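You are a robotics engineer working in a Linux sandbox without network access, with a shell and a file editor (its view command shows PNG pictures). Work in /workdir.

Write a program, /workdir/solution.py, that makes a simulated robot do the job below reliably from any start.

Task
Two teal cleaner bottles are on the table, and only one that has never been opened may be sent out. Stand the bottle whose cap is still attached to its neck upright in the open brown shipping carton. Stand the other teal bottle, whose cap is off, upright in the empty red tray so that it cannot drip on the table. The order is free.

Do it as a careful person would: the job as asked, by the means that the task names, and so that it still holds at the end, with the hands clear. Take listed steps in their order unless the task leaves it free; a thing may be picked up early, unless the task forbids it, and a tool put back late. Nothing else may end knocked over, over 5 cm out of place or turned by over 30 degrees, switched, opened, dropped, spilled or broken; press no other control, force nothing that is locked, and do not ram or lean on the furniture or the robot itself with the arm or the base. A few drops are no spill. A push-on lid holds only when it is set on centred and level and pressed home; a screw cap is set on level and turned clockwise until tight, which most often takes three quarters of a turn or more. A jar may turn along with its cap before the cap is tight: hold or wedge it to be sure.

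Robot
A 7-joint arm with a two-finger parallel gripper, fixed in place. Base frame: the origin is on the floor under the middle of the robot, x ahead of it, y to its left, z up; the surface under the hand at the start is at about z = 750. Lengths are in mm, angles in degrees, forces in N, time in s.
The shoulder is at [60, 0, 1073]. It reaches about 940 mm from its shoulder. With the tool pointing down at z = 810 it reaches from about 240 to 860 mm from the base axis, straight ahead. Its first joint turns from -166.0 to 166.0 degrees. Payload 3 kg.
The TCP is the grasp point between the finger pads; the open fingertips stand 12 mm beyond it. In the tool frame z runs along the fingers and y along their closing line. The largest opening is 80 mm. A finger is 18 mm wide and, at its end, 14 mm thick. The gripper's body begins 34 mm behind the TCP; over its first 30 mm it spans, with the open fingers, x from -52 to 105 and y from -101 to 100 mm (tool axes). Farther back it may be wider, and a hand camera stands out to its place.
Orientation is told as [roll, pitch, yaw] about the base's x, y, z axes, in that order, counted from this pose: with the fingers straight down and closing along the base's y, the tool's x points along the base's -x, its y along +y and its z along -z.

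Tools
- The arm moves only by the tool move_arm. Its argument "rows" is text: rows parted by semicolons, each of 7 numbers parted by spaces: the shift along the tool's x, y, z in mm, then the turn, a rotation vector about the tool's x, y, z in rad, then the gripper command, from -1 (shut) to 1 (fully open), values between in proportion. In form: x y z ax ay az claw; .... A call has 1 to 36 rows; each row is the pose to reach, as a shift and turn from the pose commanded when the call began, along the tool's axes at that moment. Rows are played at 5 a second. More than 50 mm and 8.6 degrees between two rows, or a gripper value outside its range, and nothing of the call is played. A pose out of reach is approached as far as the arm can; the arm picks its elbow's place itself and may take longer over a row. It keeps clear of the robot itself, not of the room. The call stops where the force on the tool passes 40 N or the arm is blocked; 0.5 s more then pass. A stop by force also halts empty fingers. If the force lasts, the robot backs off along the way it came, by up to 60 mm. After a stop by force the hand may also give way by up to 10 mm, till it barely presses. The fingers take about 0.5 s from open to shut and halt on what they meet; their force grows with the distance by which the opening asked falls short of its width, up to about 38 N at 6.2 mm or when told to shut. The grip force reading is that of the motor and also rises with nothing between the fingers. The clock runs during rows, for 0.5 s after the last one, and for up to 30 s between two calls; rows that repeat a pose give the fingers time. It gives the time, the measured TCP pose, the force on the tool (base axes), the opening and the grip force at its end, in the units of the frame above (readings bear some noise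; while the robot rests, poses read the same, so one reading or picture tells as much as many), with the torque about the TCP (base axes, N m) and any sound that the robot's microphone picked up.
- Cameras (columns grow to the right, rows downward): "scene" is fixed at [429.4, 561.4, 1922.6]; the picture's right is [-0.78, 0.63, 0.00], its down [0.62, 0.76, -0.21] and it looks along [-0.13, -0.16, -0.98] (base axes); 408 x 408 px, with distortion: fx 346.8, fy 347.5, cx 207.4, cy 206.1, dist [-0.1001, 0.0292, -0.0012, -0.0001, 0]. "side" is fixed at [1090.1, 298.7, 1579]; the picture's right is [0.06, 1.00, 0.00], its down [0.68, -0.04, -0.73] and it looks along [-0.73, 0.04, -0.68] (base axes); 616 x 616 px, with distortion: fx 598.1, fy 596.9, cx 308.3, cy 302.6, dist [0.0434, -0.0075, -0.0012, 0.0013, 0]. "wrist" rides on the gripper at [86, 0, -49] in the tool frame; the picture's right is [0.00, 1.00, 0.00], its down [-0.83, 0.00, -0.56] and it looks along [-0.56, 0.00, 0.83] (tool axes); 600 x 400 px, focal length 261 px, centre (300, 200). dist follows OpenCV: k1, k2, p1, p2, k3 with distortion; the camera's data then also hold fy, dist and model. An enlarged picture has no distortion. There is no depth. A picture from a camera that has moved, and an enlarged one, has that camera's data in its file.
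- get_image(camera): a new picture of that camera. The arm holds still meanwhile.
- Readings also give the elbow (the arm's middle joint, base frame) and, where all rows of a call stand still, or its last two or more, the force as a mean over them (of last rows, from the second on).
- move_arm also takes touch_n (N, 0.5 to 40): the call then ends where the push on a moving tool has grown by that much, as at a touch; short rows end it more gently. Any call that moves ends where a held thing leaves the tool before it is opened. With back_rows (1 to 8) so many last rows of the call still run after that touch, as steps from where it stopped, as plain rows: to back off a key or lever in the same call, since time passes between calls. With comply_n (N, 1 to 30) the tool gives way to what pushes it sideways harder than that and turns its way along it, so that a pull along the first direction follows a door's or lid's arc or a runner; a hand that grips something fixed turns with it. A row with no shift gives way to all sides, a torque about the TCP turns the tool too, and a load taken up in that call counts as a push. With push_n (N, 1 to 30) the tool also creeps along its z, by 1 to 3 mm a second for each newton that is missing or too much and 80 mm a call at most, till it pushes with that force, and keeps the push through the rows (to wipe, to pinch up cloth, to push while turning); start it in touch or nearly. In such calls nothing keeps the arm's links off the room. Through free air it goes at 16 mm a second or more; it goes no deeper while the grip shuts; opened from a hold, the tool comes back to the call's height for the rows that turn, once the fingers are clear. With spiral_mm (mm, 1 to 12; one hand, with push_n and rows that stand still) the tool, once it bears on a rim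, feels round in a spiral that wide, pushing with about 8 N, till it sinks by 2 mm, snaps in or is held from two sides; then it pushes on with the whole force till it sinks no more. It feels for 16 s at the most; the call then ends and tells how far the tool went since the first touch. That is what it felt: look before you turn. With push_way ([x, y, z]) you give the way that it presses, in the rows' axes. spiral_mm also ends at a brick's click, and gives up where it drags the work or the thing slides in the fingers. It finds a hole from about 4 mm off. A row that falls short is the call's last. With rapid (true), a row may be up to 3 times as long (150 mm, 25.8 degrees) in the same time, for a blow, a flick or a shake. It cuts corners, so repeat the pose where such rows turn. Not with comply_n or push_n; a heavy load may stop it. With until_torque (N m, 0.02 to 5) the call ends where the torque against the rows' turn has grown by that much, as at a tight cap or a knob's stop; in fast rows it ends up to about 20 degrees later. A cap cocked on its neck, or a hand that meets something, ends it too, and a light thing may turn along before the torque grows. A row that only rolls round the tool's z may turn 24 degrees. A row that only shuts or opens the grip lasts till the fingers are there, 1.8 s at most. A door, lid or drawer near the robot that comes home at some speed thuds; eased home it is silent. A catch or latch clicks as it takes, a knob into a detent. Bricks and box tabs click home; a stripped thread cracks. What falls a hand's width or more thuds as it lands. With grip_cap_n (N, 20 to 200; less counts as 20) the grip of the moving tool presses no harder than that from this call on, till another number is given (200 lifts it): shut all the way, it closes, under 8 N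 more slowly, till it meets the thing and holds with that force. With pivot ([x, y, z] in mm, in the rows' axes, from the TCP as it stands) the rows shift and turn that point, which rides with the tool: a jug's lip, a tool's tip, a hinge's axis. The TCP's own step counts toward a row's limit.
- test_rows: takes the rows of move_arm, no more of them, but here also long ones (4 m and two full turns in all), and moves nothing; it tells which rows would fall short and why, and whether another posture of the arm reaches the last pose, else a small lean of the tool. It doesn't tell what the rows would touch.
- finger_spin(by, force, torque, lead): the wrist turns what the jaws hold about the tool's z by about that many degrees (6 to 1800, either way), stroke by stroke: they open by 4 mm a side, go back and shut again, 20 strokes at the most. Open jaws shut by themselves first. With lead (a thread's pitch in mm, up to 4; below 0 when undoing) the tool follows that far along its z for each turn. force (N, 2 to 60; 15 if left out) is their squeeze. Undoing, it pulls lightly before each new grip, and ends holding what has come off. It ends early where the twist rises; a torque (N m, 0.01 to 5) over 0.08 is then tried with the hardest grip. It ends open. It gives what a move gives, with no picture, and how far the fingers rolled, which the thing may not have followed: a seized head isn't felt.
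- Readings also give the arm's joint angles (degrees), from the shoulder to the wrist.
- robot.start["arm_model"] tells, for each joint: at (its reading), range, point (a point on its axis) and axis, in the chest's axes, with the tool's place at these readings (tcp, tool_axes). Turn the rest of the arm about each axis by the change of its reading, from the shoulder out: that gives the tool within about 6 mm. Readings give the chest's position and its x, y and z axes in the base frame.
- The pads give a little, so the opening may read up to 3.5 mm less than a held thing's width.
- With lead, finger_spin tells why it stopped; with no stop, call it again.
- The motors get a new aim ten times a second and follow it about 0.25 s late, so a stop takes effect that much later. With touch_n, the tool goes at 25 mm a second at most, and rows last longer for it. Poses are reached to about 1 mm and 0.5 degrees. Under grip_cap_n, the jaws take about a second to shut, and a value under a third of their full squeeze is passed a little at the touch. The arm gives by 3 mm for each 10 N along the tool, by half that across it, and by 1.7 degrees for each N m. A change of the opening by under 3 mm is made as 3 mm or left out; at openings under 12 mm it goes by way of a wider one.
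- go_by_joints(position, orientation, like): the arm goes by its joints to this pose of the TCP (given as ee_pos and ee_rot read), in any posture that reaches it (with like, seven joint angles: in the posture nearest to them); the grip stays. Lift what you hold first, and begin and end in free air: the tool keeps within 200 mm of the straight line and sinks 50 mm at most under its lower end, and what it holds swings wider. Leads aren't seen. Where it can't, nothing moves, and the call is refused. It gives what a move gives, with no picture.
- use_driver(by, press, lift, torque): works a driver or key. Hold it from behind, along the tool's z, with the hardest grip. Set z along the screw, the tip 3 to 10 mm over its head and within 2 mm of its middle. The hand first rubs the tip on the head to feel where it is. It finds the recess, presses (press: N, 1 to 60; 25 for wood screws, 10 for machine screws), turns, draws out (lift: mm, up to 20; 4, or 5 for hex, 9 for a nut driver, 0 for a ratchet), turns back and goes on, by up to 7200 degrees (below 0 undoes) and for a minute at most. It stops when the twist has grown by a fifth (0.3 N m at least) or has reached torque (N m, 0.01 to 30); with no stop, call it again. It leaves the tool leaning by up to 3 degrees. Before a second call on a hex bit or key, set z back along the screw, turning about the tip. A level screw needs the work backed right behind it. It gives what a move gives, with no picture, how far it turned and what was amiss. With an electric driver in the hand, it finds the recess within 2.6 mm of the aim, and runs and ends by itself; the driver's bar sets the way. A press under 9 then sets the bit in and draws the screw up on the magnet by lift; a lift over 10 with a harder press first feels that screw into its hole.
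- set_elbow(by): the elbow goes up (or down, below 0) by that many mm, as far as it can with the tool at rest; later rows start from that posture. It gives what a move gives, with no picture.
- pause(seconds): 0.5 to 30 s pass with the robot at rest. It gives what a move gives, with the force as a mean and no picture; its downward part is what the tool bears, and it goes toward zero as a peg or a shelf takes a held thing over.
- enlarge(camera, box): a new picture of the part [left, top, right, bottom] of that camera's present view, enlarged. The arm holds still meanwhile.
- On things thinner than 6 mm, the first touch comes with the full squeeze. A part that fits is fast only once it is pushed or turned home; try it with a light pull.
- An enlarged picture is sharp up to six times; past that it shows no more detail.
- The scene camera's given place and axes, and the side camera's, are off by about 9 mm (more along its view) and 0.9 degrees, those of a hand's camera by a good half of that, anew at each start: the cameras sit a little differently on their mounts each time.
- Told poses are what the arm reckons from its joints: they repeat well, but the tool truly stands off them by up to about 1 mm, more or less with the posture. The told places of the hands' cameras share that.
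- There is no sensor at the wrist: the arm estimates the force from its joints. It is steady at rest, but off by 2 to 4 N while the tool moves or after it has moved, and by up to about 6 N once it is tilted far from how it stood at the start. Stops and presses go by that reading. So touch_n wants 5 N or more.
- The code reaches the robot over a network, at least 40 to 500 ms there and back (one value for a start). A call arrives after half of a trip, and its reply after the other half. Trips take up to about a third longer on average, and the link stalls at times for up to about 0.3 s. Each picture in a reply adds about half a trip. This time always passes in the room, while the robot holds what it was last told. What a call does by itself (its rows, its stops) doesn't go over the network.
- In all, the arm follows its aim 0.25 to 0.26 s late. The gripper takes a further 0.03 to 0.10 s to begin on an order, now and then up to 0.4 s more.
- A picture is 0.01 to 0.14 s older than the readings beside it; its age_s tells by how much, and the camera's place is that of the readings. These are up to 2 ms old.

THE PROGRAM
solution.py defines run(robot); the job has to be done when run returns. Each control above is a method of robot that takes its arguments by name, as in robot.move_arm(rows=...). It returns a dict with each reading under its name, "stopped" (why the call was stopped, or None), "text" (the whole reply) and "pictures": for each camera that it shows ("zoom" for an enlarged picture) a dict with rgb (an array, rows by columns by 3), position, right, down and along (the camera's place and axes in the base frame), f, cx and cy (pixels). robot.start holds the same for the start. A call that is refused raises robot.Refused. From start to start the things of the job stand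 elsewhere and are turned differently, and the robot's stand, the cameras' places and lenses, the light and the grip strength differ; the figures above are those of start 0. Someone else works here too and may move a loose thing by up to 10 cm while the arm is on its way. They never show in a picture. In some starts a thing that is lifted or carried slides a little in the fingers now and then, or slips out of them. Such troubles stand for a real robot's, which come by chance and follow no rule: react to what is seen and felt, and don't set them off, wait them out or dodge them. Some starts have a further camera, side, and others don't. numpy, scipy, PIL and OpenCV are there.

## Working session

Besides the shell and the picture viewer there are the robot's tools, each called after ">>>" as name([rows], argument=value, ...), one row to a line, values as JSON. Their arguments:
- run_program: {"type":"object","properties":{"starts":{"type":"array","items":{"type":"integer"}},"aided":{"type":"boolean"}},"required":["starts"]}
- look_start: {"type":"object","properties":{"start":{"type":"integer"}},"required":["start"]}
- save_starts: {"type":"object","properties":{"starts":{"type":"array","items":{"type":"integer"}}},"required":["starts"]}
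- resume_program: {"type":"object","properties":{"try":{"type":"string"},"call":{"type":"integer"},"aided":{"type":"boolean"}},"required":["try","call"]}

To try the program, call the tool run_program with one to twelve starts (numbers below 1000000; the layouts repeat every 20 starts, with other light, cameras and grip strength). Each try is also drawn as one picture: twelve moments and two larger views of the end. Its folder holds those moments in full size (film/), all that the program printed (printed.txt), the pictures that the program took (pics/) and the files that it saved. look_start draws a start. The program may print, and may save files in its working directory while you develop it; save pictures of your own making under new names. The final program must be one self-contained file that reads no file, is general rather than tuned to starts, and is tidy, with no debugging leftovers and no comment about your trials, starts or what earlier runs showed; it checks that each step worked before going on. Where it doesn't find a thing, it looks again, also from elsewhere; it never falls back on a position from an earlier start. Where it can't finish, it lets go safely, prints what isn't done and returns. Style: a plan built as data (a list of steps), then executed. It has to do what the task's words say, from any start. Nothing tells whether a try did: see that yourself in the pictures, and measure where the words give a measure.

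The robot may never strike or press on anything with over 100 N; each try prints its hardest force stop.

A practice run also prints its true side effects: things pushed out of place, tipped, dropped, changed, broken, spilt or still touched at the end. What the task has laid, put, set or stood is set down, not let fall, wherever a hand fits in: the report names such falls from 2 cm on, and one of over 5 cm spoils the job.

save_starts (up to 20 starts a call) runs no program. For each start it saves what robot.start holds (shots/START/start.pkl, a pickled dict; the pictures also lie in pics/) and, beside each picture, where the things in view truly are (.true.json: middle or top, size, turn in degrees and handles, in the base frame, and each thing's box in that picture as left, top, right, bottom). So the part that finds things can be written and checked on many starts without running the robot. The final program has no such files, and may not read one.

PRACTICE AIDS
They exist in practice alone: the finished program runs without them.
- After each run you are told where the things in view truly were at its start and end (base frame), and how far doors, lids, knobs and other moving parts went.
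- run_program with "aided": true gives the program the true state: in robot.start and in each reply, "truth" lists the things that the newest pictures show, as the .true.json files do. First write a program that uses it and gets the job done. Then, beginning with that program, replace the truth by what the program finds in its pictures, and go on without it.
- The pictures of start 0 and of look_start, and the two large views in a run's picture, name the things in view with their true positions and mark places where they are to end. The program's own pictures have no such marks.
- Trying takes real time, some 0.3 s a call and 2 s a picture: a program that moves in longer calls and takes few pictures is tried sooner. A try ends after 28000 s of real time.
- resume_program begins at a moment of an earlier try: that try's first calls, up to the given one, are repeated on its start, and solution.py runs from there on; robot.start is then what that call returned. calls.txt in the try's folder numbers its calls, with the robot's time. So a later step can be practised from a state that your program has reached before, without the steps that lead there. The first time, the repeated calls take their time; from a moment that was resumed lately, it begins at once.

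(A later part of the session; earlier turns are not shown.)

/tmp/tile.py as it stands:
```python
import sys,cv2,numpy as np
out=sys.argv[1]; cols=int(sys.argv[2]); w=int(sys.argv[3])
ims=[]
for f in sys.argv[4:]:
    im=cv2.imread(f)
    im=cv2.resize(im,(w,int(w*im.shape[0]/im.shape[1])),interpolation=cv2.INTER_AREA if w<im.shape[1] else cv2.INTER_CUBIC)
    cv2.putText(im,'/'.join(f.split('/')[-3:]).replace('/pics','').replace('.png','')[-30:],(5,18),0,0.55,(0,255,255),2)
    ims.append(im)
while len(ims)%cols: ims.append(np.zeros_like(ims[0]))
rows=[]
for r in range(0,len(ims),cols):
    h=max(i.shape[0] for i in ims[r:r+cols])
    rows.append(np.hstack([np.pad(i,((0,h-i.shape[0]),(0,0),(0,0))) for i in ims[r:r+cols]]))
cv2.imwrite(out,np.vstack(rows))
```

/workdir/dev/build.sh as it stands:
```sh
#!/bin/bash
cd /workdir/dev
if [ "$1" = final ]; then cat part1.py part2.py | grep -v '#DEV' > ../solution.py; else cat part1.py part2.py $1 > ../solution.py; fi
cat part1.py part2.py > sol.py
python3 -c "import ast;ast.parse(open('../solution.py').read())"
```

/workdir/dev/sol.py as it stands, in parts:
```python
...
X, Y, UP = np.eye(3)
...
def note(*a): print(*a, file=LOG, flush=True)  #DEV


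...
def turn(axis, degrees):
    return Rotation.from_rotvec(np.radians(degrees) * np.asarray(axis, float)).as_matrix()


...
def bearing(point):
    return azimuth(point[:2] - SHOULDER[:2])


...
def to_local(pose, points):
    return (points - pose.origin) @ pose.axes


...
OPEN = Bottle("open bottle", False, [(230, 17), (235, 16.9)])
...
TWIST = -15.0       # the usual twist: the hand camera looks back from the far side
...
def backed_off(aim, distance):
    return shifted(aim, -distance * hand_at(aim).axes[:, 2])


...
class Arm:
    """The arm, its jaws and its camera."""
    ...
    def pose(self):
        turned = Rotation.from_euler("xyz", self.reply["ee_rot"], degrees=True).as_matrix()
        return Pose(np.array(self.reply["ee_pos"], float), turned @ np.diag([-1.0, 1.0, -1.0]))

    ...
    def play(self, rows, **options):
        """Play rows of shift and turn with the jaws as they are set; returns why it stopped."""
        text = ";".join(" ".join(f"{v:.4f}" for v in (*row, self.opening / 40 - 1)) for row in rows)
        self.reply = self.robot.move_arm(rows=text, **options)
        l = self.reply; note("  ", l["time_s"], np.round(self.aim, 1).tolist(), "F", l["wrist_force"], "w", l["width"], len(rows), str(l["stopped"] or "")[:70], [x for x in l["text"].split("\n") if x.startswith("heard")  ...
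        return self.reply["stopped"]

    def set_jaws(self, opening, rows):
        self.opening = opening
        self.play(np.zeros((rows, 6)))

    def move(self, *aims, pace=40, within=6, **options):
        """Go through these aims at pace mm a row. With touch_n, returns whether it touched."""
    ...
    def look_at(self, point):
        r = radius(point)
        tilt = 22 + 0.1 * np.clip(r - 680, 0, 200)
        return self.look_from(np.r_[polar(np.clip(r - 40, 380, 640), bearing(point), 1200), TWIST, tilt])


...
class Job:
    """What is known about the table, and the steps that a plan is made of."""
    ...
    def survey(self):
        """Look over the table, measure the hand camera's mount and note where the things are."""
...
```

```bash
cd /workdir; for d in runs/020_start*; do echo "# $d"; grep RES $d/log.txt | awk '{ if ($15==1 || $19>3) print; else n++ } END {print n, "quiet"}' | sed -e 's/RES //' ; done
```

```text
# runs/020_start0
lim 1 tilt 0 w 33.8 f 11.1 -> 33.4 10.0 stop False lost 0 h 1 slide 1 fwd 0.0 side 1.4 tiltend 0 relyaw 75
lim 0 tilt 15 w 34.2 f 38.3 -> 34.0 37.8 stop False lost 0 h 0 slide -1 fwd -5.7 side 0.1 tiltend 0 relyaw 75
lim 1 tilt 15 w 34.4 f 15.3 -> 34.4 15.5 stop False lost 0 h 0 slide -0 fwd -10.6 side 0.9 tiltend 1 relyaw 75
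lim 0 tilt 0 w 33.6 f 37.8 -> 33.6 37.9 stop False lost 0 h -0 slide -0 fwd 0.7 side -0.7 tiltend 0 relyaw 75
lim 1 tilt 0 w 33.6 f 8.0 -> 32.8 4.7 stop False lost 0 h 4 slide 4 fwd -1.4 side 1.4 tiltend 0 relyaw 75
lim 0 tilt 15 w 33.8 f 37.9 -> 32.8 38.4 stop False lost 0 h 4 slide 4 fwd -2.1 side 0.8 tiltend 0 relyaw 76
lim 1 tilt 15 w 34.6 f 15.6 -> 34.2 14.6 stop False lost 0 h 0 slide -0 fwd -7.1 side -1.2 tiltend 0 relyaw 75
lim 0 tilt 0 w 33.6 f 38.2 -> 0.0 29.3 stop True lost 1 h 74 slide -1 fwd 2.1 side -0.8 tiltend 0 relyaw 74
lim 1 tilt 0 w 33.8 f 7.9 -> 33.8 7.3 stop False lost 0 h 3 slide -0 fwd -0.7 side 2.1 tiltend 0 relyaw 76
lim 0 tilt 15 w 33.8 f 37.5 -> 33.8 37.9 stop False lost 0 h 1 slide -0 fwd -4.2 side 0.1 tiltend 0 relyaw 75
lim 1 tilt 15 w 34.2 f 11.3 -> 32.8 6.4 stop False lost 0 h 5 slide 4 fwd -13.4 side 2.6 tiltend 0 relyaw 75
lim 0 tilt 0 w 33.2 f 37.7 -> 0.0 27.3 stop True lost 1 h 74 slide -1 fwd -0.7 side 0.7 tiltend 0 relyaw 76
lim 1 tilt 0 w 33.6 f 10.9 -> 33.4 11.2 stop False lost 0 h 3 slide 0 fwd 0.1 side 2.8 tiltend 0 relyaw 75
lim 0 tilt 15 w 34.0 f 37.7 -> 0.0 29.7 stop True lost 1 h 62 slide -1 fwd -1.6 side -2.8 tiltend 0 relyaw 75
lim 1 tilt 15 w 34.2 f 11.4 -> 33.8 9.4 stop False lost 0 h 2 slide 2 fwd -7.7 side 1.1 tiltend 1 relyaw 75
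lim 0 tilt 0 w 33.6 f 38.1 -> 33.6 38.3 stop False lost 0 h 3 slide 0 fwd -0.7 side 0.7 tiltend 0 relyaw 75
lim 1 tilt 0 w 33.8 f 8.7 -> 33.6 7.5 stop False lost 0 h 0 slide 0 fwd -0.7 side 0.7 tiltend 0 relyaw 75
lim 0 tilt 15 w 33.8 f 37.9 -> 0.0 29.6 stop True lost 1 h 71 slide -1 fwd -3.0 side -2.7 tiltend 0 relyaw 75
lim 1 tilt 15 w 34.2 f 11.4 -> 32.2 0.0 stop True lost 1 h 74 slide -1 fwd -16.4 side -2.7 tiltend 0 relyaw 76
lim 0 tilt 0 w 33.2 f 37.8 -> 0.0 29.6 stop True lost 1 h 67 slide -1 fwd 0.1 side 1.4 tiltend 0 relyaw 75
 quiet
# runs/020_start12
lim 1 tilt 0 w 34.3 f 8.0 -> 32.1 0.1 stop True lost 1 h 74 slide -1 fwd 1.4 side -0.1 tiltend 0 relyaw 28
lim 0 tilt 15 w 34.3 f 27.4 -> 34.3 26.4 stop False lost 0 h 0 slide -0 fwd 0.7 side 0.7 tiltend 0 relyaw 27
lim 1 tilt 15 w 34.5 f 11.1 -> 33.9 8.6 stop False lost 0 h 3 slide 3 fwd 0.7 side -0.7 tiltend 0 relyaw 26
lim 0 tilt 0 w 34.1 f 26.9 -> 34.1 26.6 stop False lost 0 h 1 slide 1 fwd 0.7 side -0.7 tiltend 0 relyaw 26
lim 1 tilt 0 w 34.5 f 11.0 -> 32.3 0.0 stop True lost 1 h 68 slide -1 fwd -0.5 side 3.6 tiltend 0 relyaw 24
lim 0 tilt 15 w 34.3 f 27.1 -> 0.0 19.6 stop True lost 1 h 65 slide -1 fwd 0.1 side 1.4 tiltend 0 relyaw 23
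lim 1 tilt 15 w 34.8 f 10.5 -> 33.4 7.7 stop False lost 0 h 3 slide 2 fwd 0.2 side 2.8 tiltend 0 relyaw 18
lim 0 tilt 0 w 33.2 f 26.6 -> 33.2 27.3 stop False lost 0 h 0 slide 0 fwd -0.8 side -0.7 tiltend 0 relyaw 15
lim 1 tilt 0 w 33.2 f 5.5 -> 31.2 0.2 stop True lost 1 h 71 slide -1 fwd 1.4 side -0.1 tiltend 0 relyaw 15
lim 0 tilt 15 w 33.9 f 26.4 -> 33.9 26.6 stop False lost 0 h 0 slide 0 fwd -7.2 side -0.9 tiltend 0 relyaw 15
lim 1 tilt 15 w 33.9 f 8.4 -> 32.8 5.8 stop False lost 0 h 5 slide 4 fwd -10.4 side 2.8 tiltend 0 relyaw 15
lim 0 tilt 0 w 33.7 f 26.9 -> 0.0 20.2 stop True lost 1 h 71 slide -1 fwd 0.0 side 0.0 tiltend 0 relyaw 16
lim 1 tilt 0 w 33.7 f 8.3 -> 33.4 7.9 stop False lost 0 h 0 slide -0 fwd 0.0 side 0.0 tiltend 0 relyaw 15
lim 0 tilt 15 w 33.9 f 27.2 -> 0.0 21.1 stop True lost 1 h 74 slide -1 fwd -4.1 side 1.7 tiltend 0 relyaw 14
lim 1 tilt 15 w 34.1 f 8.3 -> 33.0 5.8 stop False lost 0 h 3 slide 3 fwd -2.8 side 0.2 tiltend 0 relyaw 13
lim 0 tilt 0 w 33.2 f 27.3 -> 0.0 20.5 stop True lost 1 h 74 slide -1 fwd 1.4 side -0.1 tiltend 0 relyaw 16
lim 1 tilt 0 w 33.7 f 8.0 -> 30.6 0.1 stop True lost 1 h 71 slide -1 fwd 1.4 side -0.1 tiltend 0 relyaw 15
lim 0 tilt 15 w 33.7 f 26.8 -> 33.7 26.7 stop False lost 0 h 1 slide 0 fwd -7.0 side 0.6 tiltend 0 relyaw 15
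lim 1 tilt 15 w 34.1 f 7.8 -> 32.8 4.3 stop False lost 0 h 4 slide 4 fwd -2.1 side 0.9 tiltend 0 relyaw 15
lim 0 tilt 0 w 33.4 f 27.0 -> 33.4 27.6 stop False lost 0 h -0 slide -1 fwd -0.6 side 0.8 tiltend 0 relyaw 15
 quiet
# runs/020_start13
lim 1 tilt 0 w 34.0 f 6.8 -> 31.8 0.0 stop True lost 1 h 74 slide -1 fwd 175.6 side -85.7 tiltend 87 relyaw 86
 quiet
# runs/020_start19
lim 1 tilt 15 w 34.6 f 11.0 -> 34.6 11.4 stop False lost 0 h 0 slide -0 fwd -0.7 side 0.7 tiltend 0 relyaw 85
lim 0 tilt 0 w 33.9 f 41.7 -> 0.0 33.2 stop True lost 1 h 72 slide -1 fwd -0.7 side -0.7 tiltend 0 relyaw 85
lim 1 tilt 0 w 34.3 f 10.2 -> 34.3 9.5 stop False lost 0 h 0 slide 0 fwd 0.0 side 0.0 tiltend 0 relyaw 85
lim 0 tilt 15 w 34.3 f 41.6 -> 33.9 42.1 stop False lost 0 h 2 slide 2 fwd -0.7 side 0.7 tiltend 0 relyaw 83
lim 1 tilt 15 w 34.3 f 9.4 -> 34.3 8.6 stop False lost 0 h 2 slide 1 fwd -0.1 side 1.4 tiltend 0 relyaw 79
lim 0 tilt 0 w 33.9 f 41.9 -> 32.9 42.1 stop False lost 0 h 1 slide 1 fwd -0.7 side 0.7 tiltend 0 relyaw 75
lim 1 tilt 0 w 33.6 f 9.0 -> 33.6 8.1 stop False lost 0 h -0 slide 0 fwd 1.4 side 0.1 tiltend 0 relyaw 75
lim 0 tilt 15 w 33.9 f 41.9 -> 33.9 42.1 stop False lost 0 h -0 slide -1 fwd -2.8 side -0.1 tiltend 0 relyaw 75
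lim 1 tilt 15 w 34.3 f 9.1 -> 33.9 8.7 stop False lost 0 h 1 slide 1 fwd -8.5 side 1.1 tiltend 0 relyaw 75
lim 0 tilt 0 w 33.2 f 41.9 -> 0.0 31.7 stop True lost 1 h 74 slide -1 fwd -2.8 side -0.1 tiltend 0 relyaw 76
lim 1 tilt 0 w 33.9 f 6.7 -> 33.6 6.9 stop False lost 0 h 0 slide 0 fwd 0.7 side 0.7 tiltend 0 relyaw 75
lim 0 tilt 15 w 33.9 f 42.2 -> 0.0 24.6 stop True lost 1 h 67 slide -1 fwd 0.1 side -4.2 tiltend 0 relyaw 75
lim 1 tilt 15 w 34.3 f 8.0 -> 33.9 6.3 stop False lost 0 h 2 slide 1 fwd -8.4 side -1.7 tiltend 0 relyaw 76
lim 0 tilt 0 w 33.2 f 42.0 -> 33.2 41.9 stop False lost 0 h 1 slide 1 fwd -0.7 side 0.7 tiltend 0 relyaw 76
lim 1 tilt 0 w 33.9 f 6.5 -> 33.9 5.9 stop False lost 0 h 0 slide -0 fwd 0.7 side 0.7 tiltend 0 relyaw 75
lim 0 tilt 15 w 33.6 f 42.2 -> 33.6 41.9 stop False lost 0 h 0 slide -0 fwd -1.5 side 1.4 tiltend 0 relyaw 75
lim 1 tilt 15 w 34.3 f 10.8 -> 31.8 0.0 stop True lost 1 h 74 slide -1 fwd -12.7 side -1.8 tiltend 0 relyaw 76
lim 0 tilt 0 w 32.9 f 41.9 -> 32.9 41.9 stop False lost 0 h 1 slide 0 fwd 0.7 side 0.7 tiltend 0 relyaw 76
lim 1 tilt 0 w 33.6 f 8.7 -> 33.6 8.2 stop False lost 0 h 1 slide 1 fwd 0.7 side 0.7 tiltend 0 relyaw 76
lim 0 tilt 15 w 33.9 f 41.7 -> 33.9 42.1 stop False lost 0 h 0 slide 0 fwd -2.8 side -0.1 tiltend 0 relyaw 76
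 quiet
# runs/020_start21
lim 1 tilt 15 w 34.0 f 4.5 -> 31.1 0.1 stop True lost 1 h 74 slide -1 fwd -2.1 side 0.6 tiltend 0 relyaw 105
lim 0 tilt 0 w 33.7 f 22.1 -> 0.0 17.1 stop True lost 1 h 75 slide -1 fwd 1.4 side 0.0 tiltend 0 relyaw 105
lim 1 tilt 0 w 33.3 f 4.0 -> 32.8 2.4 stop False lost 0 h 7 slide 6 fwd -2.8 side -0.1 tiltend 0 relyaw 105
lim 0 tilt 15 w 34.2 f 21.9 -> 34.2 21.9 stop False lost 0 h 0 slide -0 fwd -7.8 side -0.9 tiltend 0 relyaw 105
lim 1 tilt 15 w 34.4 f 6.3 -> 31.3 0.1 stop True lost 1 h 74 slide -1 fwd -17.0 side 1.0 tiltend 0 relyaw 105
lim 0 tilt 0 w 33.1 f 22.1 -> 33.1 21.8 stop False lost 0 h 1 slide 0 fwd 0.0 side 0.0 tiltend 0 relyaw 104
lim 1 tilt 0 w 33.7 f 3.5 -> 32.8 1.2 stop True lost 1 h 32 slide -1 fwd -1.4 side -0.0 tiltend 0 relyaw 105
lim 0 tilt 15 w 34.0 f 22.6 -> 34.0 21.8 stop False lost 0 h 0 slide -0 fwd -2.8 side -0.1 tiltend 0 relyaw 105
lim 1 tilt 15 w 34.4 f 6.8 -> 31.3 0.0 stop True lost 1 h 75 slide -1 fwd -14.9 side 1.9 tiltend 0 relyaw 105
lim 0 tilt 0 w 33.8 f 22.1 -> 0.0 17.4 stop True lost 1 h 74 slide -1 fwd 0.7 side 0.7 tiltend 0 relyaw 105
lim 1 tilt 0 w 33.5 f 3.8 -> 31.9 0.0 stop True lost 1 h 73 slide -1 fwd 2.8 side 2.9 tiltend 0 relyaw 105
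lim 0 tilt 15 w 34.2 f 21.9 -> 34.2 22.1 stop False lost 0 h 0 slide -0 fwd -7.1 side -1.4 tiltend 0 relyaw 105
lim 1 tilt 15 w 34.6 f 6.7 -> 32.8 3.4 stop False lost 0 h 6 slide 6 fwd -4.2 side 1.4 tiltend 0 relyaw 105
lim 0 tilt 0 w 33.7 f 22.2 -> 33.7 22.3 stop False lost 0 h -0 slide -0 fwd -0.7 side -0.7 tiltend 0 relyaw 105
lim 1 tilt 0 w 33.7 f 4.7 -> 33.5 3.8 stop False lost 0 h 8 slide 0 fwd -0.7 side -0.7 tiltend 0 relyaw 105
lim 0 tilt 15 w 34.0 f 21.6 -> 34.0 21.6 stop False lost 0 h 1 slide 0 fwd -5.7 side -0.0 tiltend 0 relyaw 105
lim 1 tilt 15 w 34.0 f 6.2 -> 31.1 0.1 stop True lost 1 h 72 slide -1 fwd -14.1 side 2.8 tiltend 0 relyaw 104
lim 0 tilt 0 w 33.3 f 21.8 -> 0.0 17.6 stop True lost 1 h 71 slide -1 fwd 0.0 side 0.0 tiltend 0 relyaw 105
lim 1 tilt 0 w 33.7 f 3.3 -> 32.0 0.0 stop True lost 1 h 75 slide -1 fwd -0.7 side 0.7 tiltend 0 relyaw 105
lim 0 tilt 15 w 34.0 f 21.7 -> 34.0 22.6 stop False lost 0 h 0 slide -0 fwd -7.1 side 0.1 tiltend 0 relyaw 105
 quiet
# runs/020_start26
lim 0 tilt 15 w 34.4 f 39.6 -> 34.0 40.1 stop False lost 0 h 3 slide 2 fwd -0.5 side 0.9 tiltend 0 relyaw 147
lim 1 tilt 15 w 34.8 f 16.1 -> 34.8 15.9 stop False lost 0 h -0 slide -1 fwd 0.0 side 0.0 tiltend 0 relyaw 147
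lim 0 tilt 0 w 34.0 f 39.6 -> 34.0 38.9 stop False lost 0 h 0 slide 0 fwd -0.4 side -1.4 tiltend 0 relyaw 147
lim 1 tilt 0 w 34.4 f 12.0 -> 34.4 11.1 stop False lost 0 h -0 slide 0 fwd -0.4 side -1.4 tiltend 0 relyaw 147
lim 0 tilt 15 w 34.4 f 40.4 -> 0.0 30.9 stop True lost 1 h 73 slide -1 fwd -0.9 side -0.5 tiltend 0 relyaw 146
lim 1 tilt 15 w 34.8 f 15.6 -> 34.8 15.2 stop False lost 0 h -0 slide -0 fwd -0.9 side -0.5 tiltend 0 relyaw 145
lim 0 tilt 0 w 34.0 f 40.2 -> 33.7 39.0 stop False lost 0 h 1 slide 1 fwd -0.9 side -0.5 tiltend 0 relyaw 144
lim 1 tilt 0 w 34.4 f 10.1 -> 34.0 10.6 stop False lost 0 h 1 slide 1 fwd 0.0 side 0.0 tiltend 0 relyaw 144
lim 0 tilt 15 w 34.4 f 39.7 -> 34.4 39.8 stop False lost 0 h -0 slide -0 fwd 0.5 side -0.9 tiltend 0 relyaw 144
lim 1 tilt 15 w 34.4 f 12.3 -> 34.4 11.9 stop False lost 0 h 1 slide 1 fwd -1.4 side 0.4 tiltend 0 relyaw 143
lim 0 tilt 0 w 34.0 f 40.1 -> 33.7 40.1 stop False lost 0 h 0 slide 0 fwd -0.4 side -1.4 tiltend 0 relyaw 143
lim 1 tilt 0 w 34.4 f 10.4 -> 34.0 9.9 stop False lost 0 h 0 slide -0 fwd 0.0 side 0.0 tiltend 0 relyaw 143
lim 0 tilt 15 w 34.0 f 40.3 -> 34.0 39.5 stop False lost 0 h -0 slide -0 fwd 0.9 side 0.5 tiltend 0 relyaw 143
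lim 1 tilt 15 w 34.4 f 12.0 -> 31.4 0.1 stop True lost 1 h 67 slide -1 fwd -1.4 side 0.4 tiltend 0 relyaw 141
lim 0 tilt 0 w 33.7 f 40.4 -> 33.7 39.6 stop False lost 0 h 0 slide 0 fwd 1.4 side -0.4 tiltend 0 relyaw 142
lim 1 tilt 0 w 34.0 f 12.0 -> 34.0 11.9 stop False lost 0 h 2 slide 1 fwd 0.0 side 0.0 tiltend 0 relyaw 137
lim 0 tilt 15 w 33.7 f 40.2 -> 33.7 40.3 stop False lost 0 h 4 slide -0 fwd 1.4 side -0.4 tiltend 0 relyaw 135
lim 1 tilt 15 w 34.0 f 7.4 -> 31.8 0.1 stop True lost 1 h 74 slide -1 fwd -13.0 side 0.7 tiltend 1 relyaw 134
lim 0 tilt 0 w 33.3 f 39.9 -> 0.0 31.3 stop True lost 1 h 74 slide -1 fwd 1.8 side 1.0 tiltend 0 relyaw 135
lim 1 tilt 0 w 33.7 f 8.0 -> 33.7 8.5 stop False lost 0 h -0 slide -0 fwd 0.0 side 0.0 tiltend 0 relyaw 135
 quiet
# runs/020_start3
lim 0 tilt 15 w 33.5 f 34.0 -> 33.5 34.4 stop False lost 0 h -1 slide -0 fwd -0.7 side 0.8 tiltend 0 relyaw 72
lim 1 tilt 15 w 34.0 f 13.1 -> 32.1 0.0 stop True lost 1 h 73 slide -1 fwd -1.5 side -1.3 tiltend 1 relyaw 72
lim 0 tilt 0 w 33.2 f 33.7 -> 32.7 33.7 stop False lost 0 h 1 slide 1 fwd -2.1 side 0.9 tiltend 0 relyaw 75
lim 1 tilt 0 w 33.5 f 6.7 -> 33.5 6.6 stop False lost 0 h 0 slide 0 fwd 0.0 side 0.0 tiltend 0 relyaw 75
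lim 0 tilt 15 w 33.5 f 33.8 -> 33.5 33.2 stop False lost 0 h 0 slide -0 fwd -4.9 side 1.1 tiltend 1 relyaw 75
lim 1 tilt 15 w 34.0 f 9.6 -> 33.8 9.3 stop False lost 0 h 4 slide 0 fwd -8.5 side 0.7 tiltend 0 relyaw 75
lim 0 tilt 0 w 33.2 f 33.7 -> 0.0 22.8 stop True lost 1 h 71 slide -1 fwd -0.1 side -1.4 tiltend 0 relyaw 75
lim 1 tilt 0 w 33.2 f 5.6 -> 31.6 0.1 stop True lost 1 h 70 slide -1 fwd 0.1 side 1.4 tiltend 0 relyaw 75
lim 0 tilt 15 w 33.5 f 34.3 -> 0.0 24.9 stop True lost 1 h 74 slide -1 fwd -3.6 side -0.4 tiltend 0 relyaw 75
lim 1 tilt 15 w 34.3 f 11.4 -> 31.1 0.0 stop True lost 1 h 74 slide -1 fwd -21.4 side -1.0 tiltend 0 relyaw 76
lim 0 tilt 0 w 33.2 f 33.6 -> 32.9 34.1 stop False lost 0 h 2 slide -0 fwd -0.6 side 0.8 tiltend 0 relyaw 76
lim 1 tilt 0 w 33.5 f 5.3 -> 32.7 4.0 stop False lost 0 h 2 slide 2 fwd -0.6 side 0.8 tiltend 0 relyaw 75
lim 0 tilt 15 w 33.5 f 33.9 -> 33.5 34.1 stop False lost 0 h 1 slide -0 fwd -6.4 side -0.1 tiltend 1 relyaw 75
lim 1 tilt 15 w 34.0 f 9.9 -> 33.5 9.1 stop False lost 0 h 2 slide 1 fwd -7.8 side 0.1 tiltend 1 relyaw 75
lim 0 tilt 0 w 32.9 f 33.8 -> 0.0 25.8 stop True lost 1 h 67 slide -1 fwd -3.0 side -1.1 tiltend 0 relyaw 75
lim 1 tilt 0 w 33.5 f 10.3 -> 31.9 0.1 stop True lost 1 h 74 slide -1 fwd -91.3 side -87.4 tiltend 0 relyaw 96
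lim 0 tilt 15 w 38.6 f 34.3 -> 38.6 33.9 stop False lost 0 h 0 slide 0 fwd -0.7 side 0.7 tiltend 0 relyaw 103
lim 1 tilt 15 w 38.6 f 34.1 -> 38.6 33.8 stop False lost 0 h -0 slide -0 fwd -0.0 side 1.4 tiltend 0 relyaw 103
lim 0 tilt 0 w 38.6 f 34.1 -> 38.6 33.6 stop False lost 0 h 0 slide 0 fwd 0.0 side 0.0 tiltend 0 relyaw 103
lim 1 tilt 0 w 38.6 f 33.9 -> 38.6 34.3 stop False lost 0 h 0 slide 0 fwd 0.7 side 0.7 tiltend 0 relyaw 103
 quiet
# runs/020_start30
lim 0 tilt 0 w 33.6 f 43.3 -> 33.6 42.5 stop False lost 0 h 0 slide 0 fwd 0.1 side -1.4 tiltend 0 relyaw 37
lim 1 tilt 0 w 34.2 f 9.3 -> 31.3 0.0 stop True lost 1 h 74 slide -1 fwd -0.6 side -0.8 tiltend 0 relyaw 41
lim 0 tilt 15 w 33.6 f 43.1 -> 33.6 42.8 stop False lost 0 h 0 slide -0 fwd -0.5 side -2.2 tiltend 0 relyaw 42
lim 1 tilt 15 w 34.0 f 8.3 -> 33.0 3.4 stop False lost 0 h 8 slide 4 fwd -0.6 side -0.8 tiltend 0 relyaw 45
lim 0 tilt 0 w 33.2 f 42.9 -> 0.0 29.4 stop True lost 1 h 75 slide -1 fwd -17.1 side -117.6 tiltend 0 relyaw 18
lim 1 tilt 0 w 39.1 f 43.0 -> 39.1 43.1 stop False lost 0 h 0 slide 0 fwd 0.0 side 0.0 tiltend 0 relyaw 29
lim 0 tilt 15 w 39.1 f 42.7 -> 39.1 43.1 stop False lost 0 h -1 slide -0 fwd -1.4 side -0.4 tiltend 0 relyaw 29
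lim 1 tilt 15 w 39.1 f 42.8 -> 31.9 0.2 stop True lost 1 h 74 slide -1 fwd 68.3 side -114.4 tiltend 69 relyaw 31
 quiet
# runs/020_start4
lim 1 tilt 15 w 33.9 f 7.6 -> 31.6 0.1 stop True lost 1 h 68 slide -1 fwd -6.4 side -0.2 tiltend 0 relyaw 106
lim 0 tilt 0 w 33.5 f 33.9 -> 33.5 34.1 stop True lost 1 h 25 slide -0 fwd 0.0 side 0.0 tiltend 0 relyaw 105
lim 1 tilt 0 w 33.6 f 7.0 -> 31.6 0.0 stop True lost 1 h 73 slide -1 fwd 3.0 side 2.6 tiltend 0 relyaw 105
lim 0 tilt 15 w 34.2 f 33.9 -> 33.0 34.4 stop False lost 0 h 2 slide 2 fwd -2.9 side -1.2 tiltend 0 relyaw 105
lim 1 tilt 15 w 34.4 f 9.3 -> 31.6 0.0 stop True lost 1 h 74 slide -1 fwd -6.3 side 1.2 tiltend 0 relyaw 105
lim 0 tilt 0 w 33.2 f 33.7 -> 0.0 26.6 stop True lost 1 h 67 slide -1 fwd -1.5 side -1.3 tiltend 0 relyaw 105
lim 1 tilt 0 w 33.6 f 4.9 -> 32.8 2.4 stop True lost 1 h 34 slide -1 fwd -0.6 side 0.8 tiltend 0 relyaw 105
lim 0 tilt 15 w 33.7 f 33.9 -> 33.7 33.9 stop True lost 1 h 10 slide 0 fwd -94.6 side -235.3 tiltend 0 relyaw 117
lim 1 tilt 15 w 39.5 f 33.9 -> 39.5 34.3 stop False lost 0 h -0 slide -0 fwd 0.0 side 0.0 tiltend 0 relyaw 137
lim 0 tilt 0 w 39.5 f 34.5 -> 0.0 26.1 stop True lost 1 h 74 slide -1 fwd -291.1 side -419.9 tiltend 90 relyaw 90
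 quiet
# runs/020_start7
lim 1 tilt 15 w 34.4 f 9.7 -> 33.7 7.4 stop False lost 0 h 3 slide 3 fwd 2.2 side 3.4 tiltend 0 relyaw 111
lim 0 tilt 0 w 33.6 f 36.1 -> 0.0 28.6 stop True lost 1 h 75 slide -1 fwd 3.1 side -0.8 tiltend 0 relyaw 110
lim 1 tilt 0 w 34.2 f 11.6 -> 31.0 0.0 stop True lost 1 h 75 slide -1 fwd -98.5 side -77.8 tiltend 90 relyaw 122
 quiet
```

```bash
cd /workdir; tail -12 runs/020_start13/log.txt | cut -c1-170; cat runs/020_start13/calls.txt | tail -9; ls runs/020_start13/film; tail -22 runs/020_start7/log.txt | cut -c1-170;  cat runs/020_start7/calls.txt | tail -9
```

```text
mount [ 0.75 -4.    1.    0.3 ] 0.8645351
capped bottle [620.8 353.6 750. ] 115 0.0 match 1.28 shade 0.99
open bottle [334.  661.6 750. ] 34 0.0 match 1.82 shade 0.18
   23.8 [304.6, 590.8, 1198.1, -14.9, 25.7] F [-3.2, -2.1, -1.8] w 80.0 13  
   26.5 [334.1, 659.4, 1034.7, -14.9, -0.1] F [-0.4, -2.2, 0.3] w 80.0 6  
   28.2 [333.8, 660.2, 985.2, -15.0, 0.0] F [-1.3, -1.6, -0.5] w 80.0 5  
   30.4 [333.9, 660.2, 985.3, -15.0, 0.0] F [-1.3, -1.7, 0.0] w 34.0 5  
   32.0 [334.4, 659.7, 1059.4, -14.9, -0.2] F [-0.7, -1.9, -0.1] w 31.8 16 stopped in row 6: the held thing left the tool; the commanded pose is  
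   33.6 [334.3, 659.7, 1059.4, -14.9, -0.2] F [-0.3, -2.0, -0.1] w 41.9 3  
   35.7 [334.3, 659.7, 1059.4, -14.9, -0.2] F [-0.4, -1.9, 0.0] w 79.8 6  
   36.9 [334.2, 659.4, 1074.8, -14.9, -0.2] F [0.8, -1.7, -0.9] w 79.8 2  
RES lim 1 tilt 0 w 34.0 f 6.8 -> 31.8 0.0 stop True lost 1 h 74 slide -1 fwd 175.6 side -85.7 tiltend 87 relyaw 86
10 24.4 s get_image
11 26.5 s move_arm
12 28.2 s move_arm
13 30.4 s move_arm
14 32.0 s move_arm
15 33.6 s move_arm
16 35.7 s move_arm
17 36.9 s move_arm
18 37.2 s get_image
00_0s.png
01_6s.png
02_6s.png
03_12s.png
04_12s.png
05_24s.png
06_24s.png
07_30s.png
08_30s.png
09_36s.png
10_36s.png
11_37s.png
   37.4 [515.2, 506.5, 1059.7, -14.9, 15.0] F [0.3, -0.9, -2.7] w 33.7 16  
   40.1 [515.3, 506.4, 987.8, -14.9, 15.1] F [-0.6, -0.4, -1.9] w 33.7 6  
   41.9 [515.5, 506.6, 987.5, -14.9, 15.0] F [-0.5, -0.5, 0.6] w 41.8 3  
   44.2 [515.5, 506.6, 987.5, -14.9, 15.0] F [-0.5, -0.6, 0.6] w 79.7 6  
   45.9 [514.5, 505.9, 1075.6, -14.9, 15.0] F [0.0, -1.9, -1.3] w 79.7 4  
RES lim 1 tilt 15 w 34.4 f 9.7 -> 33.7 7.4 stop False lost 0 h 3 slide 3 fwd 2.2 side 3.4 tiltend 0 relyaw 111
   48.3 [514.7, 510.3, 1033.9, -15.4, 0.1] F [-0.5, -0.4, 0.4] w 79.7 4  
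   50.3 [515.3, 509.8, 986.2, -14.8, -0.1] F [0.1, -1.7, 0.9] w 79.7 5  
   52.8 [515.2, 509.7, 986.3, -14.8, -0.1] F [0.0, -2.1, 3.4] w 33.6 5  
   54.4 [515.3, 509.1, 1059.9, -14.8, -0.0] F [-0.3, -0.7, -1.1] w 0.0 16 stopped in row 5: the held thing left the tool; the commanded pose is  
   56.1 [515.3, 509.1, 1059.8, -14.8, -0.1] F [-0.4, -0.7, -0.9] w 42.4 3  
   58.5 [515.3, 509.1, 1059.8, -14.8, -0.1] F [-0.4, -0.8, -0.8] w 80.0 6  
   59.8 [514.9, 509.6, 1075.1, -14.8, -0.1] F [-0.3, -0.9, -0.7] w 80.0 2  
RES lim 0 tilt 0 w 33.6 f 36.1 -> 0.0 28.6 stop True lost 1 h 75 slide -1 fwd 3.1 side -0.8 tiltend 0 relyaw 110
   62.1 [518.1, 511.0, 1035.3, -15.2, 0.1] F [-0.3, -0.9, 0.5] w 80.0 3  
   64.3 [518.4, 511.7, 984.5, -14.7, -0.1] F [-0.7, -1.1, 0.7] w 80.0 5  
   66.5 [517.5, 511.5, 985.0, -14.9, 0.0] F [-0.6, -1.3, 1.0] w 34.2 5  
   68.5 [518.0, 511.8, 1059.6, -14.9, 0.0] F [-0.3, -0.8, 0.9] w 31.0 16 stopped in row 7: the held thing left the tool; the commanded pose is  
   70.3 [518.1, 511.8, 1059.6, -14.9, 0.0] F [-0.4, -0.8, 0.9] w 42.0 3  ['heard: thud, thud']
   72.6 [518.1, 511.8, 1059.6, -14.9, 0.0] F [-0.4, -0.8, 1.0] w 80.0 6  
   74.0 [518.1, 510.4, 1074.9, -14.8, 0.0] F [-0.3, -2.1, 1.0] w 80.0 2  
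RES lim 1 tilt 0 w 34.2 f 11.6 -> 31.0 0.0 stop True lost 1 h 75 slide -1 fwd -98.5 side -77.8 tiltend 90 relyaw 122
29 60.3 s get_image
30 62.1 s move_arm
31 64.3 s move_arm
32 66.5 s move_arm
33 68.5 s move_arm
34 70.3 s move_arm
35 72.6 s move_arm
36 74.0 s move_arm
37 74.4 s get_image
```

```bash
cd /workdir/dev; cat > exp9.py <<'E'


def run(robot):
    arm = Arm(robot); arm.opening = 32
    p = arm.pose.origin
    arm.play([[*to_local(arm.pose, arm.pose.origin + 18.5 * min(i, 4) * UP), 0, 0, 0] for i in range(1, 5)])
    for k in range(14):
        r = robot.get_image(camera="wrist")
        bs = [t for t in r.get("truth") or [] if t["name"] == "cleaner bottle"]
        t = min(bs, key=lambda t: np.hypot(t["centre"][0] - p[0], t["centre"][1] - p[1])) if bs else None
        note(r["time_s"], r["width"], r["gripper_force"], t and (t["centre"], t["tilt"], t["yaw"]))
E
./build.sh exp9.py
```

```text
(no output)
```

>>> resume_program(try="runs/020_start13", call=13, aided=true)

```text
start 13: the program crashed; ended at 32 s after 2 calls; force stops 0; side effects: none; picture: runs/021_start13/film.png
truly, at the start (base frame, mm): cleaner bottle middle [620.0, 354.0, 874.0], turned 114.0 degrees; shipping carton top [740.0, 197.0, 752.0], turned 52.0 degrees; cleaner bottle middle [334.0, 660.0, 874.0], turned -147.0 degrees; outgoing post tray top [40.0, 838.0, 752.0], turned 137.0 degrees; lid middle [620.0, 354.0, 989.0], turned 114.0 degrees; shipping carton back flap middle [657.0, 263.0, 891.0], turned to 115.0 degrees (shut 0.0, open 130.0)
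truly, at the end (base frame, mm): cleaner bottle middle [620.0, 354.0, 874.0], turned 114.0 degrees; shipping carton top [740.0, 197.0, 752.0], turned 52.0 degrees; cleaner bottle middle [335.0, 659.0, 874.0], turned -142.0 degrees; outgoing post tray top [40.0, 838.0, 752.0], turned 137.0 degrees; lid middle [389.0, 742.0, 762.0], turned -135.0 degrees; paper roll middle [544.0, 693.0, 778.0], turned -135.0 degrees; staple strip middle [488.0, 757.0, 755.0], turned -45.0 degrees; pencil middle [470.0, 859.0, 753.0], turned -45.0 degrees; pencil middle [453.0, 876.0, 753.0], turned -45.0 degrees; pencil middle [436.0, 893.0, 753.0], turned -45.0 degrees; pencil middle [419.0, 910.0, 753.0], turned -45.0 degrees; label cassette middle [354.0, 948.0, 774.0], turned -45.0 degrees; lid middle [620.0, 354.0, 989.0], turned 114.0 degrees
truly, parts that move: shipping carton back flap turns from 0 (shut) to 130 (open) degrees: 115 at the start, 115 to 115 on the way, 115 at the end
Traceback (most recent call last):
  File "solution.py", line 894, in run
    note(r["time_s"], r["width"], r["gripper_force"], t and (t["centre"], t["tilt"], t["yaw"]))
         ~^^^^^^^^^^
KeyError: 'time_s'
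```

>>> resume_program(try="runs/020_start7", call=32, aided=true)

```text
start 7: the program crashed; ended at 69 s after 2 calls; force stops 0; side effects: floor cleaner tipped; floor cleaner was dropped, not set down; picture: runs/022_start7/film.png
truly, at the start (base frame, mm): cleaner bottle middle [441.0, 431.0, 874.0], turned 142.0 degrees; shipping carton top [605.0, 305.0, 752.0], turned 41.0 degrees; cleaner bottle middle [515.0, 506.0, 874.0], turned -33.0 degrees; outgoing post tray top [156.0, 689.0, 752.0], turned -39.0 degrees; lid middle [441.0, 431.0, 989.0], turned 142.0 degrees; shipping carton back flap middle [535.0, 386.0, 891.0], turned to 115.0 degrees (shut 0.0, open 130.0); shipping carton front flap middle [676.0, 225.0, 891.0], turned to 115.0 degrees (shut 0.0, open 130.0); shipping carton middle [605.0, 305.0, 800.0], turned 41.0 degrees
truly, at the end (base frame, mm): cleaner bottle middle [441.0, 431.0, 874.0], turned 142.0 degrees; shipping carton top [605.0, 305.0, 752.0], turned 41.0 degrees; cleaner bottle middle [622.0, 621.0, 795.0], turned -41.0 degrees; outgoing post tray top [156.0, 689.0, 752.0], turned -39.0 degrees; lid middle [441.0, 431.0, 989.0], turned 142.0 degrees; shipping carton back flap middle [535.0, 386.0, 891.0], turned to 115.0 degrees (shut 0.0, open 130.0); paper roll middle [509.0, 658.0, 778.0], turned -135.0 degrees; report middle [665.0, 552.0, 760.0], turned -133.0 degrees; report middle [665.0, 552.0, 753.0], turned -135.0 degrees; shipping carton middle [605.0, 305.0, 800.0], turned 41.0 degrees; shipping carton front flap middle [676.0, 225.0, 891.0], turned to 115.0 degrees (shut 0.0, open 130.0); staple strip middle [453.0, 721.0, 755.0], turned -45.0 degrees; lid middle [354.0, 707.0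, 762.0], turned -135.0 degrees; heavy stapler lever middle [673.0, 864.0, 954.0], turned to -0.0 degrees (shut 0.0, open 32.0); rubber stamp middle [820.0, 467.0, 786.0], turned -45.0 degrees; ink pad middle [799.0, 361.0, 756.0], turned -45.0 degrees
truly, parts that move: shipping carton back flap turns from 0 (shut) to 130 (open) degrees: 115 at the start, 115 to 115 on the way, 115 at the end; shipping carton front flap turns from 0 (shut) to 130 (open) degrees: 115 at the start, 115 to 115 on the way, 115 at the end; heavy stapler lever turns from 0 (shut) to 32 (open) degrees: -0 at the start, -0 to -0 on the way, -0 at the end; hole punch lever turns from 0 (shut) to 34 (open) degrees: -0 at the start, -0 to -0 on the way, -0 at the end
Traceback (most recent call last):
  File "solution.py", line 894, in run
    note(r["time_s"], r["width"], r["gripper_force"], t and (t["centre"], t["tilt"], t["yaw"]))
         ~^^^^^^^^^^
KeyError: 'time_s'
```

```bash
cd /workdir; cat runs/021*/log.txt runs/022*/log.txt | cut -c1-170
```

```text
   31.9 [334.4, 659.5, 1059.5, -14.8, 0.1] F [-0.5, -1.8, -1.3] w 31.9 4 stopped in row 4: the held thing left the tool; the commanded pose is  
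   68.5 [517.8, 511.7, 1059.6, -14.9, 0.0] F [-0.5, -0.9, 1.0] w 31.0 4 stopped in row 4: the held thing left the tool; the commanded pose is  
```

```bash
cd /workdir/dev; sed -i 's/note(r\["time_s"\], r\["width"\], r\["gripper_force"\], /note(k, /; s/range(1, 5)\])/range(1, 4)])/; s/18.5 \* min(i, 4)/24.67 * min(i, 3)/' exp9.py; ./build.sh exp9.py
```

```text
(no output)
```

>>> resume_program(try="runs/020_start7", call=32, aided=true)

```text
start 7: the program ran to its end; ended at 77 s after 15 calls; force stops 0; side effects: floor cleaner is still touched; picture: runs/023_start7/film.png
truly, at the start (base frame, mm): cleaner bottle middle [441.0, 431.0, 874.0], turned 142.0 degrees; shipping carton top [605.0, 305.0, 752.0], turned 41.0 degrees; cleaner bottle middle [515.0, 506.0, 874.0], turned -33.0 degrees; outgoing post tray top [156.0, 689.0, 752.0], turned -39.0 degrees; lid middle [441.0, 431.0, 989.0], turned 142.0 degrees; shipping carton back flap middle [535.0, 386.0, 891.0], turned to 115.0 degrees (shut 0.0, open 130.0); shipping carton front flap middle [676.0, 225.0, 891.0], turned to 115.0 degrees (shut 0.0, open 130.0); shipping carton middle [605.0, 305.0, 800.0], turned 41.0 degrees
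truly, at the end (base frame, mm): cleaner bottle middle [441.0, 431.0, 874.0], turned 142.0 degrees; shipping carton top [605.0, 305.0, 752.0], turned 41.0 degrees; cleaner bottle middle [518.0, 512.0, 945.0], turned -42.0 degrees; outgoing post tray top [156.0, 689.0, 752.0], turned -39.0 degrees; lid middle [441.0, 431.0, 989.0], turned 142.0 degrees; shipping carton back flap middle [535.0, 386.0, 891.0], turned to 115.0 degrees (shut 0.0, open 130.0); paper roll middle [509.0, 658.0, 778.0], turned -135.0 degrees; report middle [665.0, 552.0, 760.0], turned -133.0 degrees; report middle [665.0, 552.0, 753.0], turned -135.0 degrees; shipping carton middle [605.0, 305.0, 800.0], turned 41.0 degrees; shipping carton front flap middle [676.0, 225.0, 891.0], turned to 115.0 degrees (shut 0.0, open 130.0); staple strip middle [453.0, 721.0, 755.0], turned -45.0 degrees; lid middle [354.0, 707.0, 762.0], turned -135.0 degrees; heavy stapler lever middle [673.0, 864.0, 954.0], turned to -0.0 degrees (shut 0.0, open 32.0); rubber stamp middle [820.0, 467.0, 786.0], turned -45.0 degrees; ink pad middle [799.0, 361.0, 756.0], turned -45.0 degrees
truly, parts that move: shipping carton back flap turns from 0 (shut) to 130 (open) degrees: 115 at the start, 115 to 115 on the way, 115 at the end; shipping carton front flap turns from 0 (shut) to 130 (open) degrees: 115 at the start, 115 to 115 on the way, 115 at the end; heavy stapler lever turns from 0 (shut) to 32 (open) degrees: -0 at the start, -0 to -0 on the way, -0 at the end
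```

```bash
cd /workdir; cat runs/023*/log.txt | cut -c1-170; tail -16 runs/023*/calls.txt; python3 /tmp/tile.py view/a.png 3 400 $(ls runs/023*/pics/*wrist.png | head -9)
```

```text
   68.1 [518.0, 511.3, 1059.0, -14.8, 0.0] F [-1.3, -1.1, -2.4] w 32.8 3  
0 ([518.0, 512.0, 945.0], 0, -42.0)
1 ([518.0, 512.0, 945.0], 0, -42.0)
2 ([518.0, 512.0, 945.0], 0, -42.0)
3 ([518.0, 512.0, 945.0], 0, -42.0)
4 ([518.0, 512.0, 945.0], 0, -42.0)
5 ([518.0, 512.0, 945.0], 0, -42.0)
6 ([518.0, 512.0, 945.0], 0, -42.0)
7 ([518.0, 512.0, 945.0], 0, -42.0)
8 ([518.0, 512.0, 945.0], 0, -42.0)
9 ([518.0, 512.0, 945.0], 0, -42.0)
10 ([518.0, 512.0, 945.0], 0, -42.0)
11 ([518.0, 512.0, 945.0], 0, -42.0)
12 ([518.0, 512.0, 945.0], 0, -42.0)
13 ([518.0, 512.0, 945.0], 0, -42.0)
32 66.5 s move_arm
33 68.1 s move_arm
34 68.5 s get_image
35 69.1 s get_image
36 69.9 s get_image
37 70.5 s get_image
38 71.2 s get_image
39 71.9 s get_image
40 72.5 s get_image
41 73.2 s get_image
42 73.8 s get_image
43 74.4 s get_image
44 75.1 s get_image
45 75.7 s get_image
46 76.4 s get_image
47 77.1 s get_image
```

```bash
cd /workdir/dev; cat > exp10.py <<'E'


def truth_of(robot, near, cam="wrist"):
    tr = robot.get_image(camera=cam).get("truth") or []
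    bs = [t for t in tr if t["name"] == "cleaner bottle" and np.hypot(t["centre"][0] - near[0], t["centre"][1] - near[1]) < 45]
    return bs[0] if bs else None

def run(robot):
    job = Job(robot); arm = job.arm
    job.survey()
    p = job.known[OPEN].origin[:2]
    arm.look_at(job.known[OPEN].origin)
    t = truth_of(robot, p)
    for k in range(24):
        h = (58, 74, 74, 95)[k % 4]
        p = np.array(t["centre"][:2], float)
        aim = np.r_[p, 985, TWIST, 0]
        arm.move(backed_off(aim, 40), aim, pace=25)
        arm.set_jaws(0, 3)
        stop = arm.play([[*to_local(arm.pose, arm.pose.origin + h / 4 * min(i, 4) * UP), 0, 0, 0] for i in range(1, 6)])
        arm.set_jaws(80, 8)
        t = truth_of(robot, p)
        if not t or t["tilt"] > 10 or t["centre"][2] < 860:
            note(f"RES h {h} slip {bool(stop)} TOPPLED"); break
        d = np.array(t["centre"][:2]) - p
        f_, s_ = turn(UP, bearing(aim) + TWIST)[:2, :2].T @ d
        note(f"RES h {h} slip {bool(stop)} fwd {f_:.1f} side {s_:.1f} tiltend {t['tilt']} relyaw {(t['yaw'] - bearing(aim) - TWIST) % 180:.0f}")
E
./build.sh exp10.py
```

```text
(no output)
```

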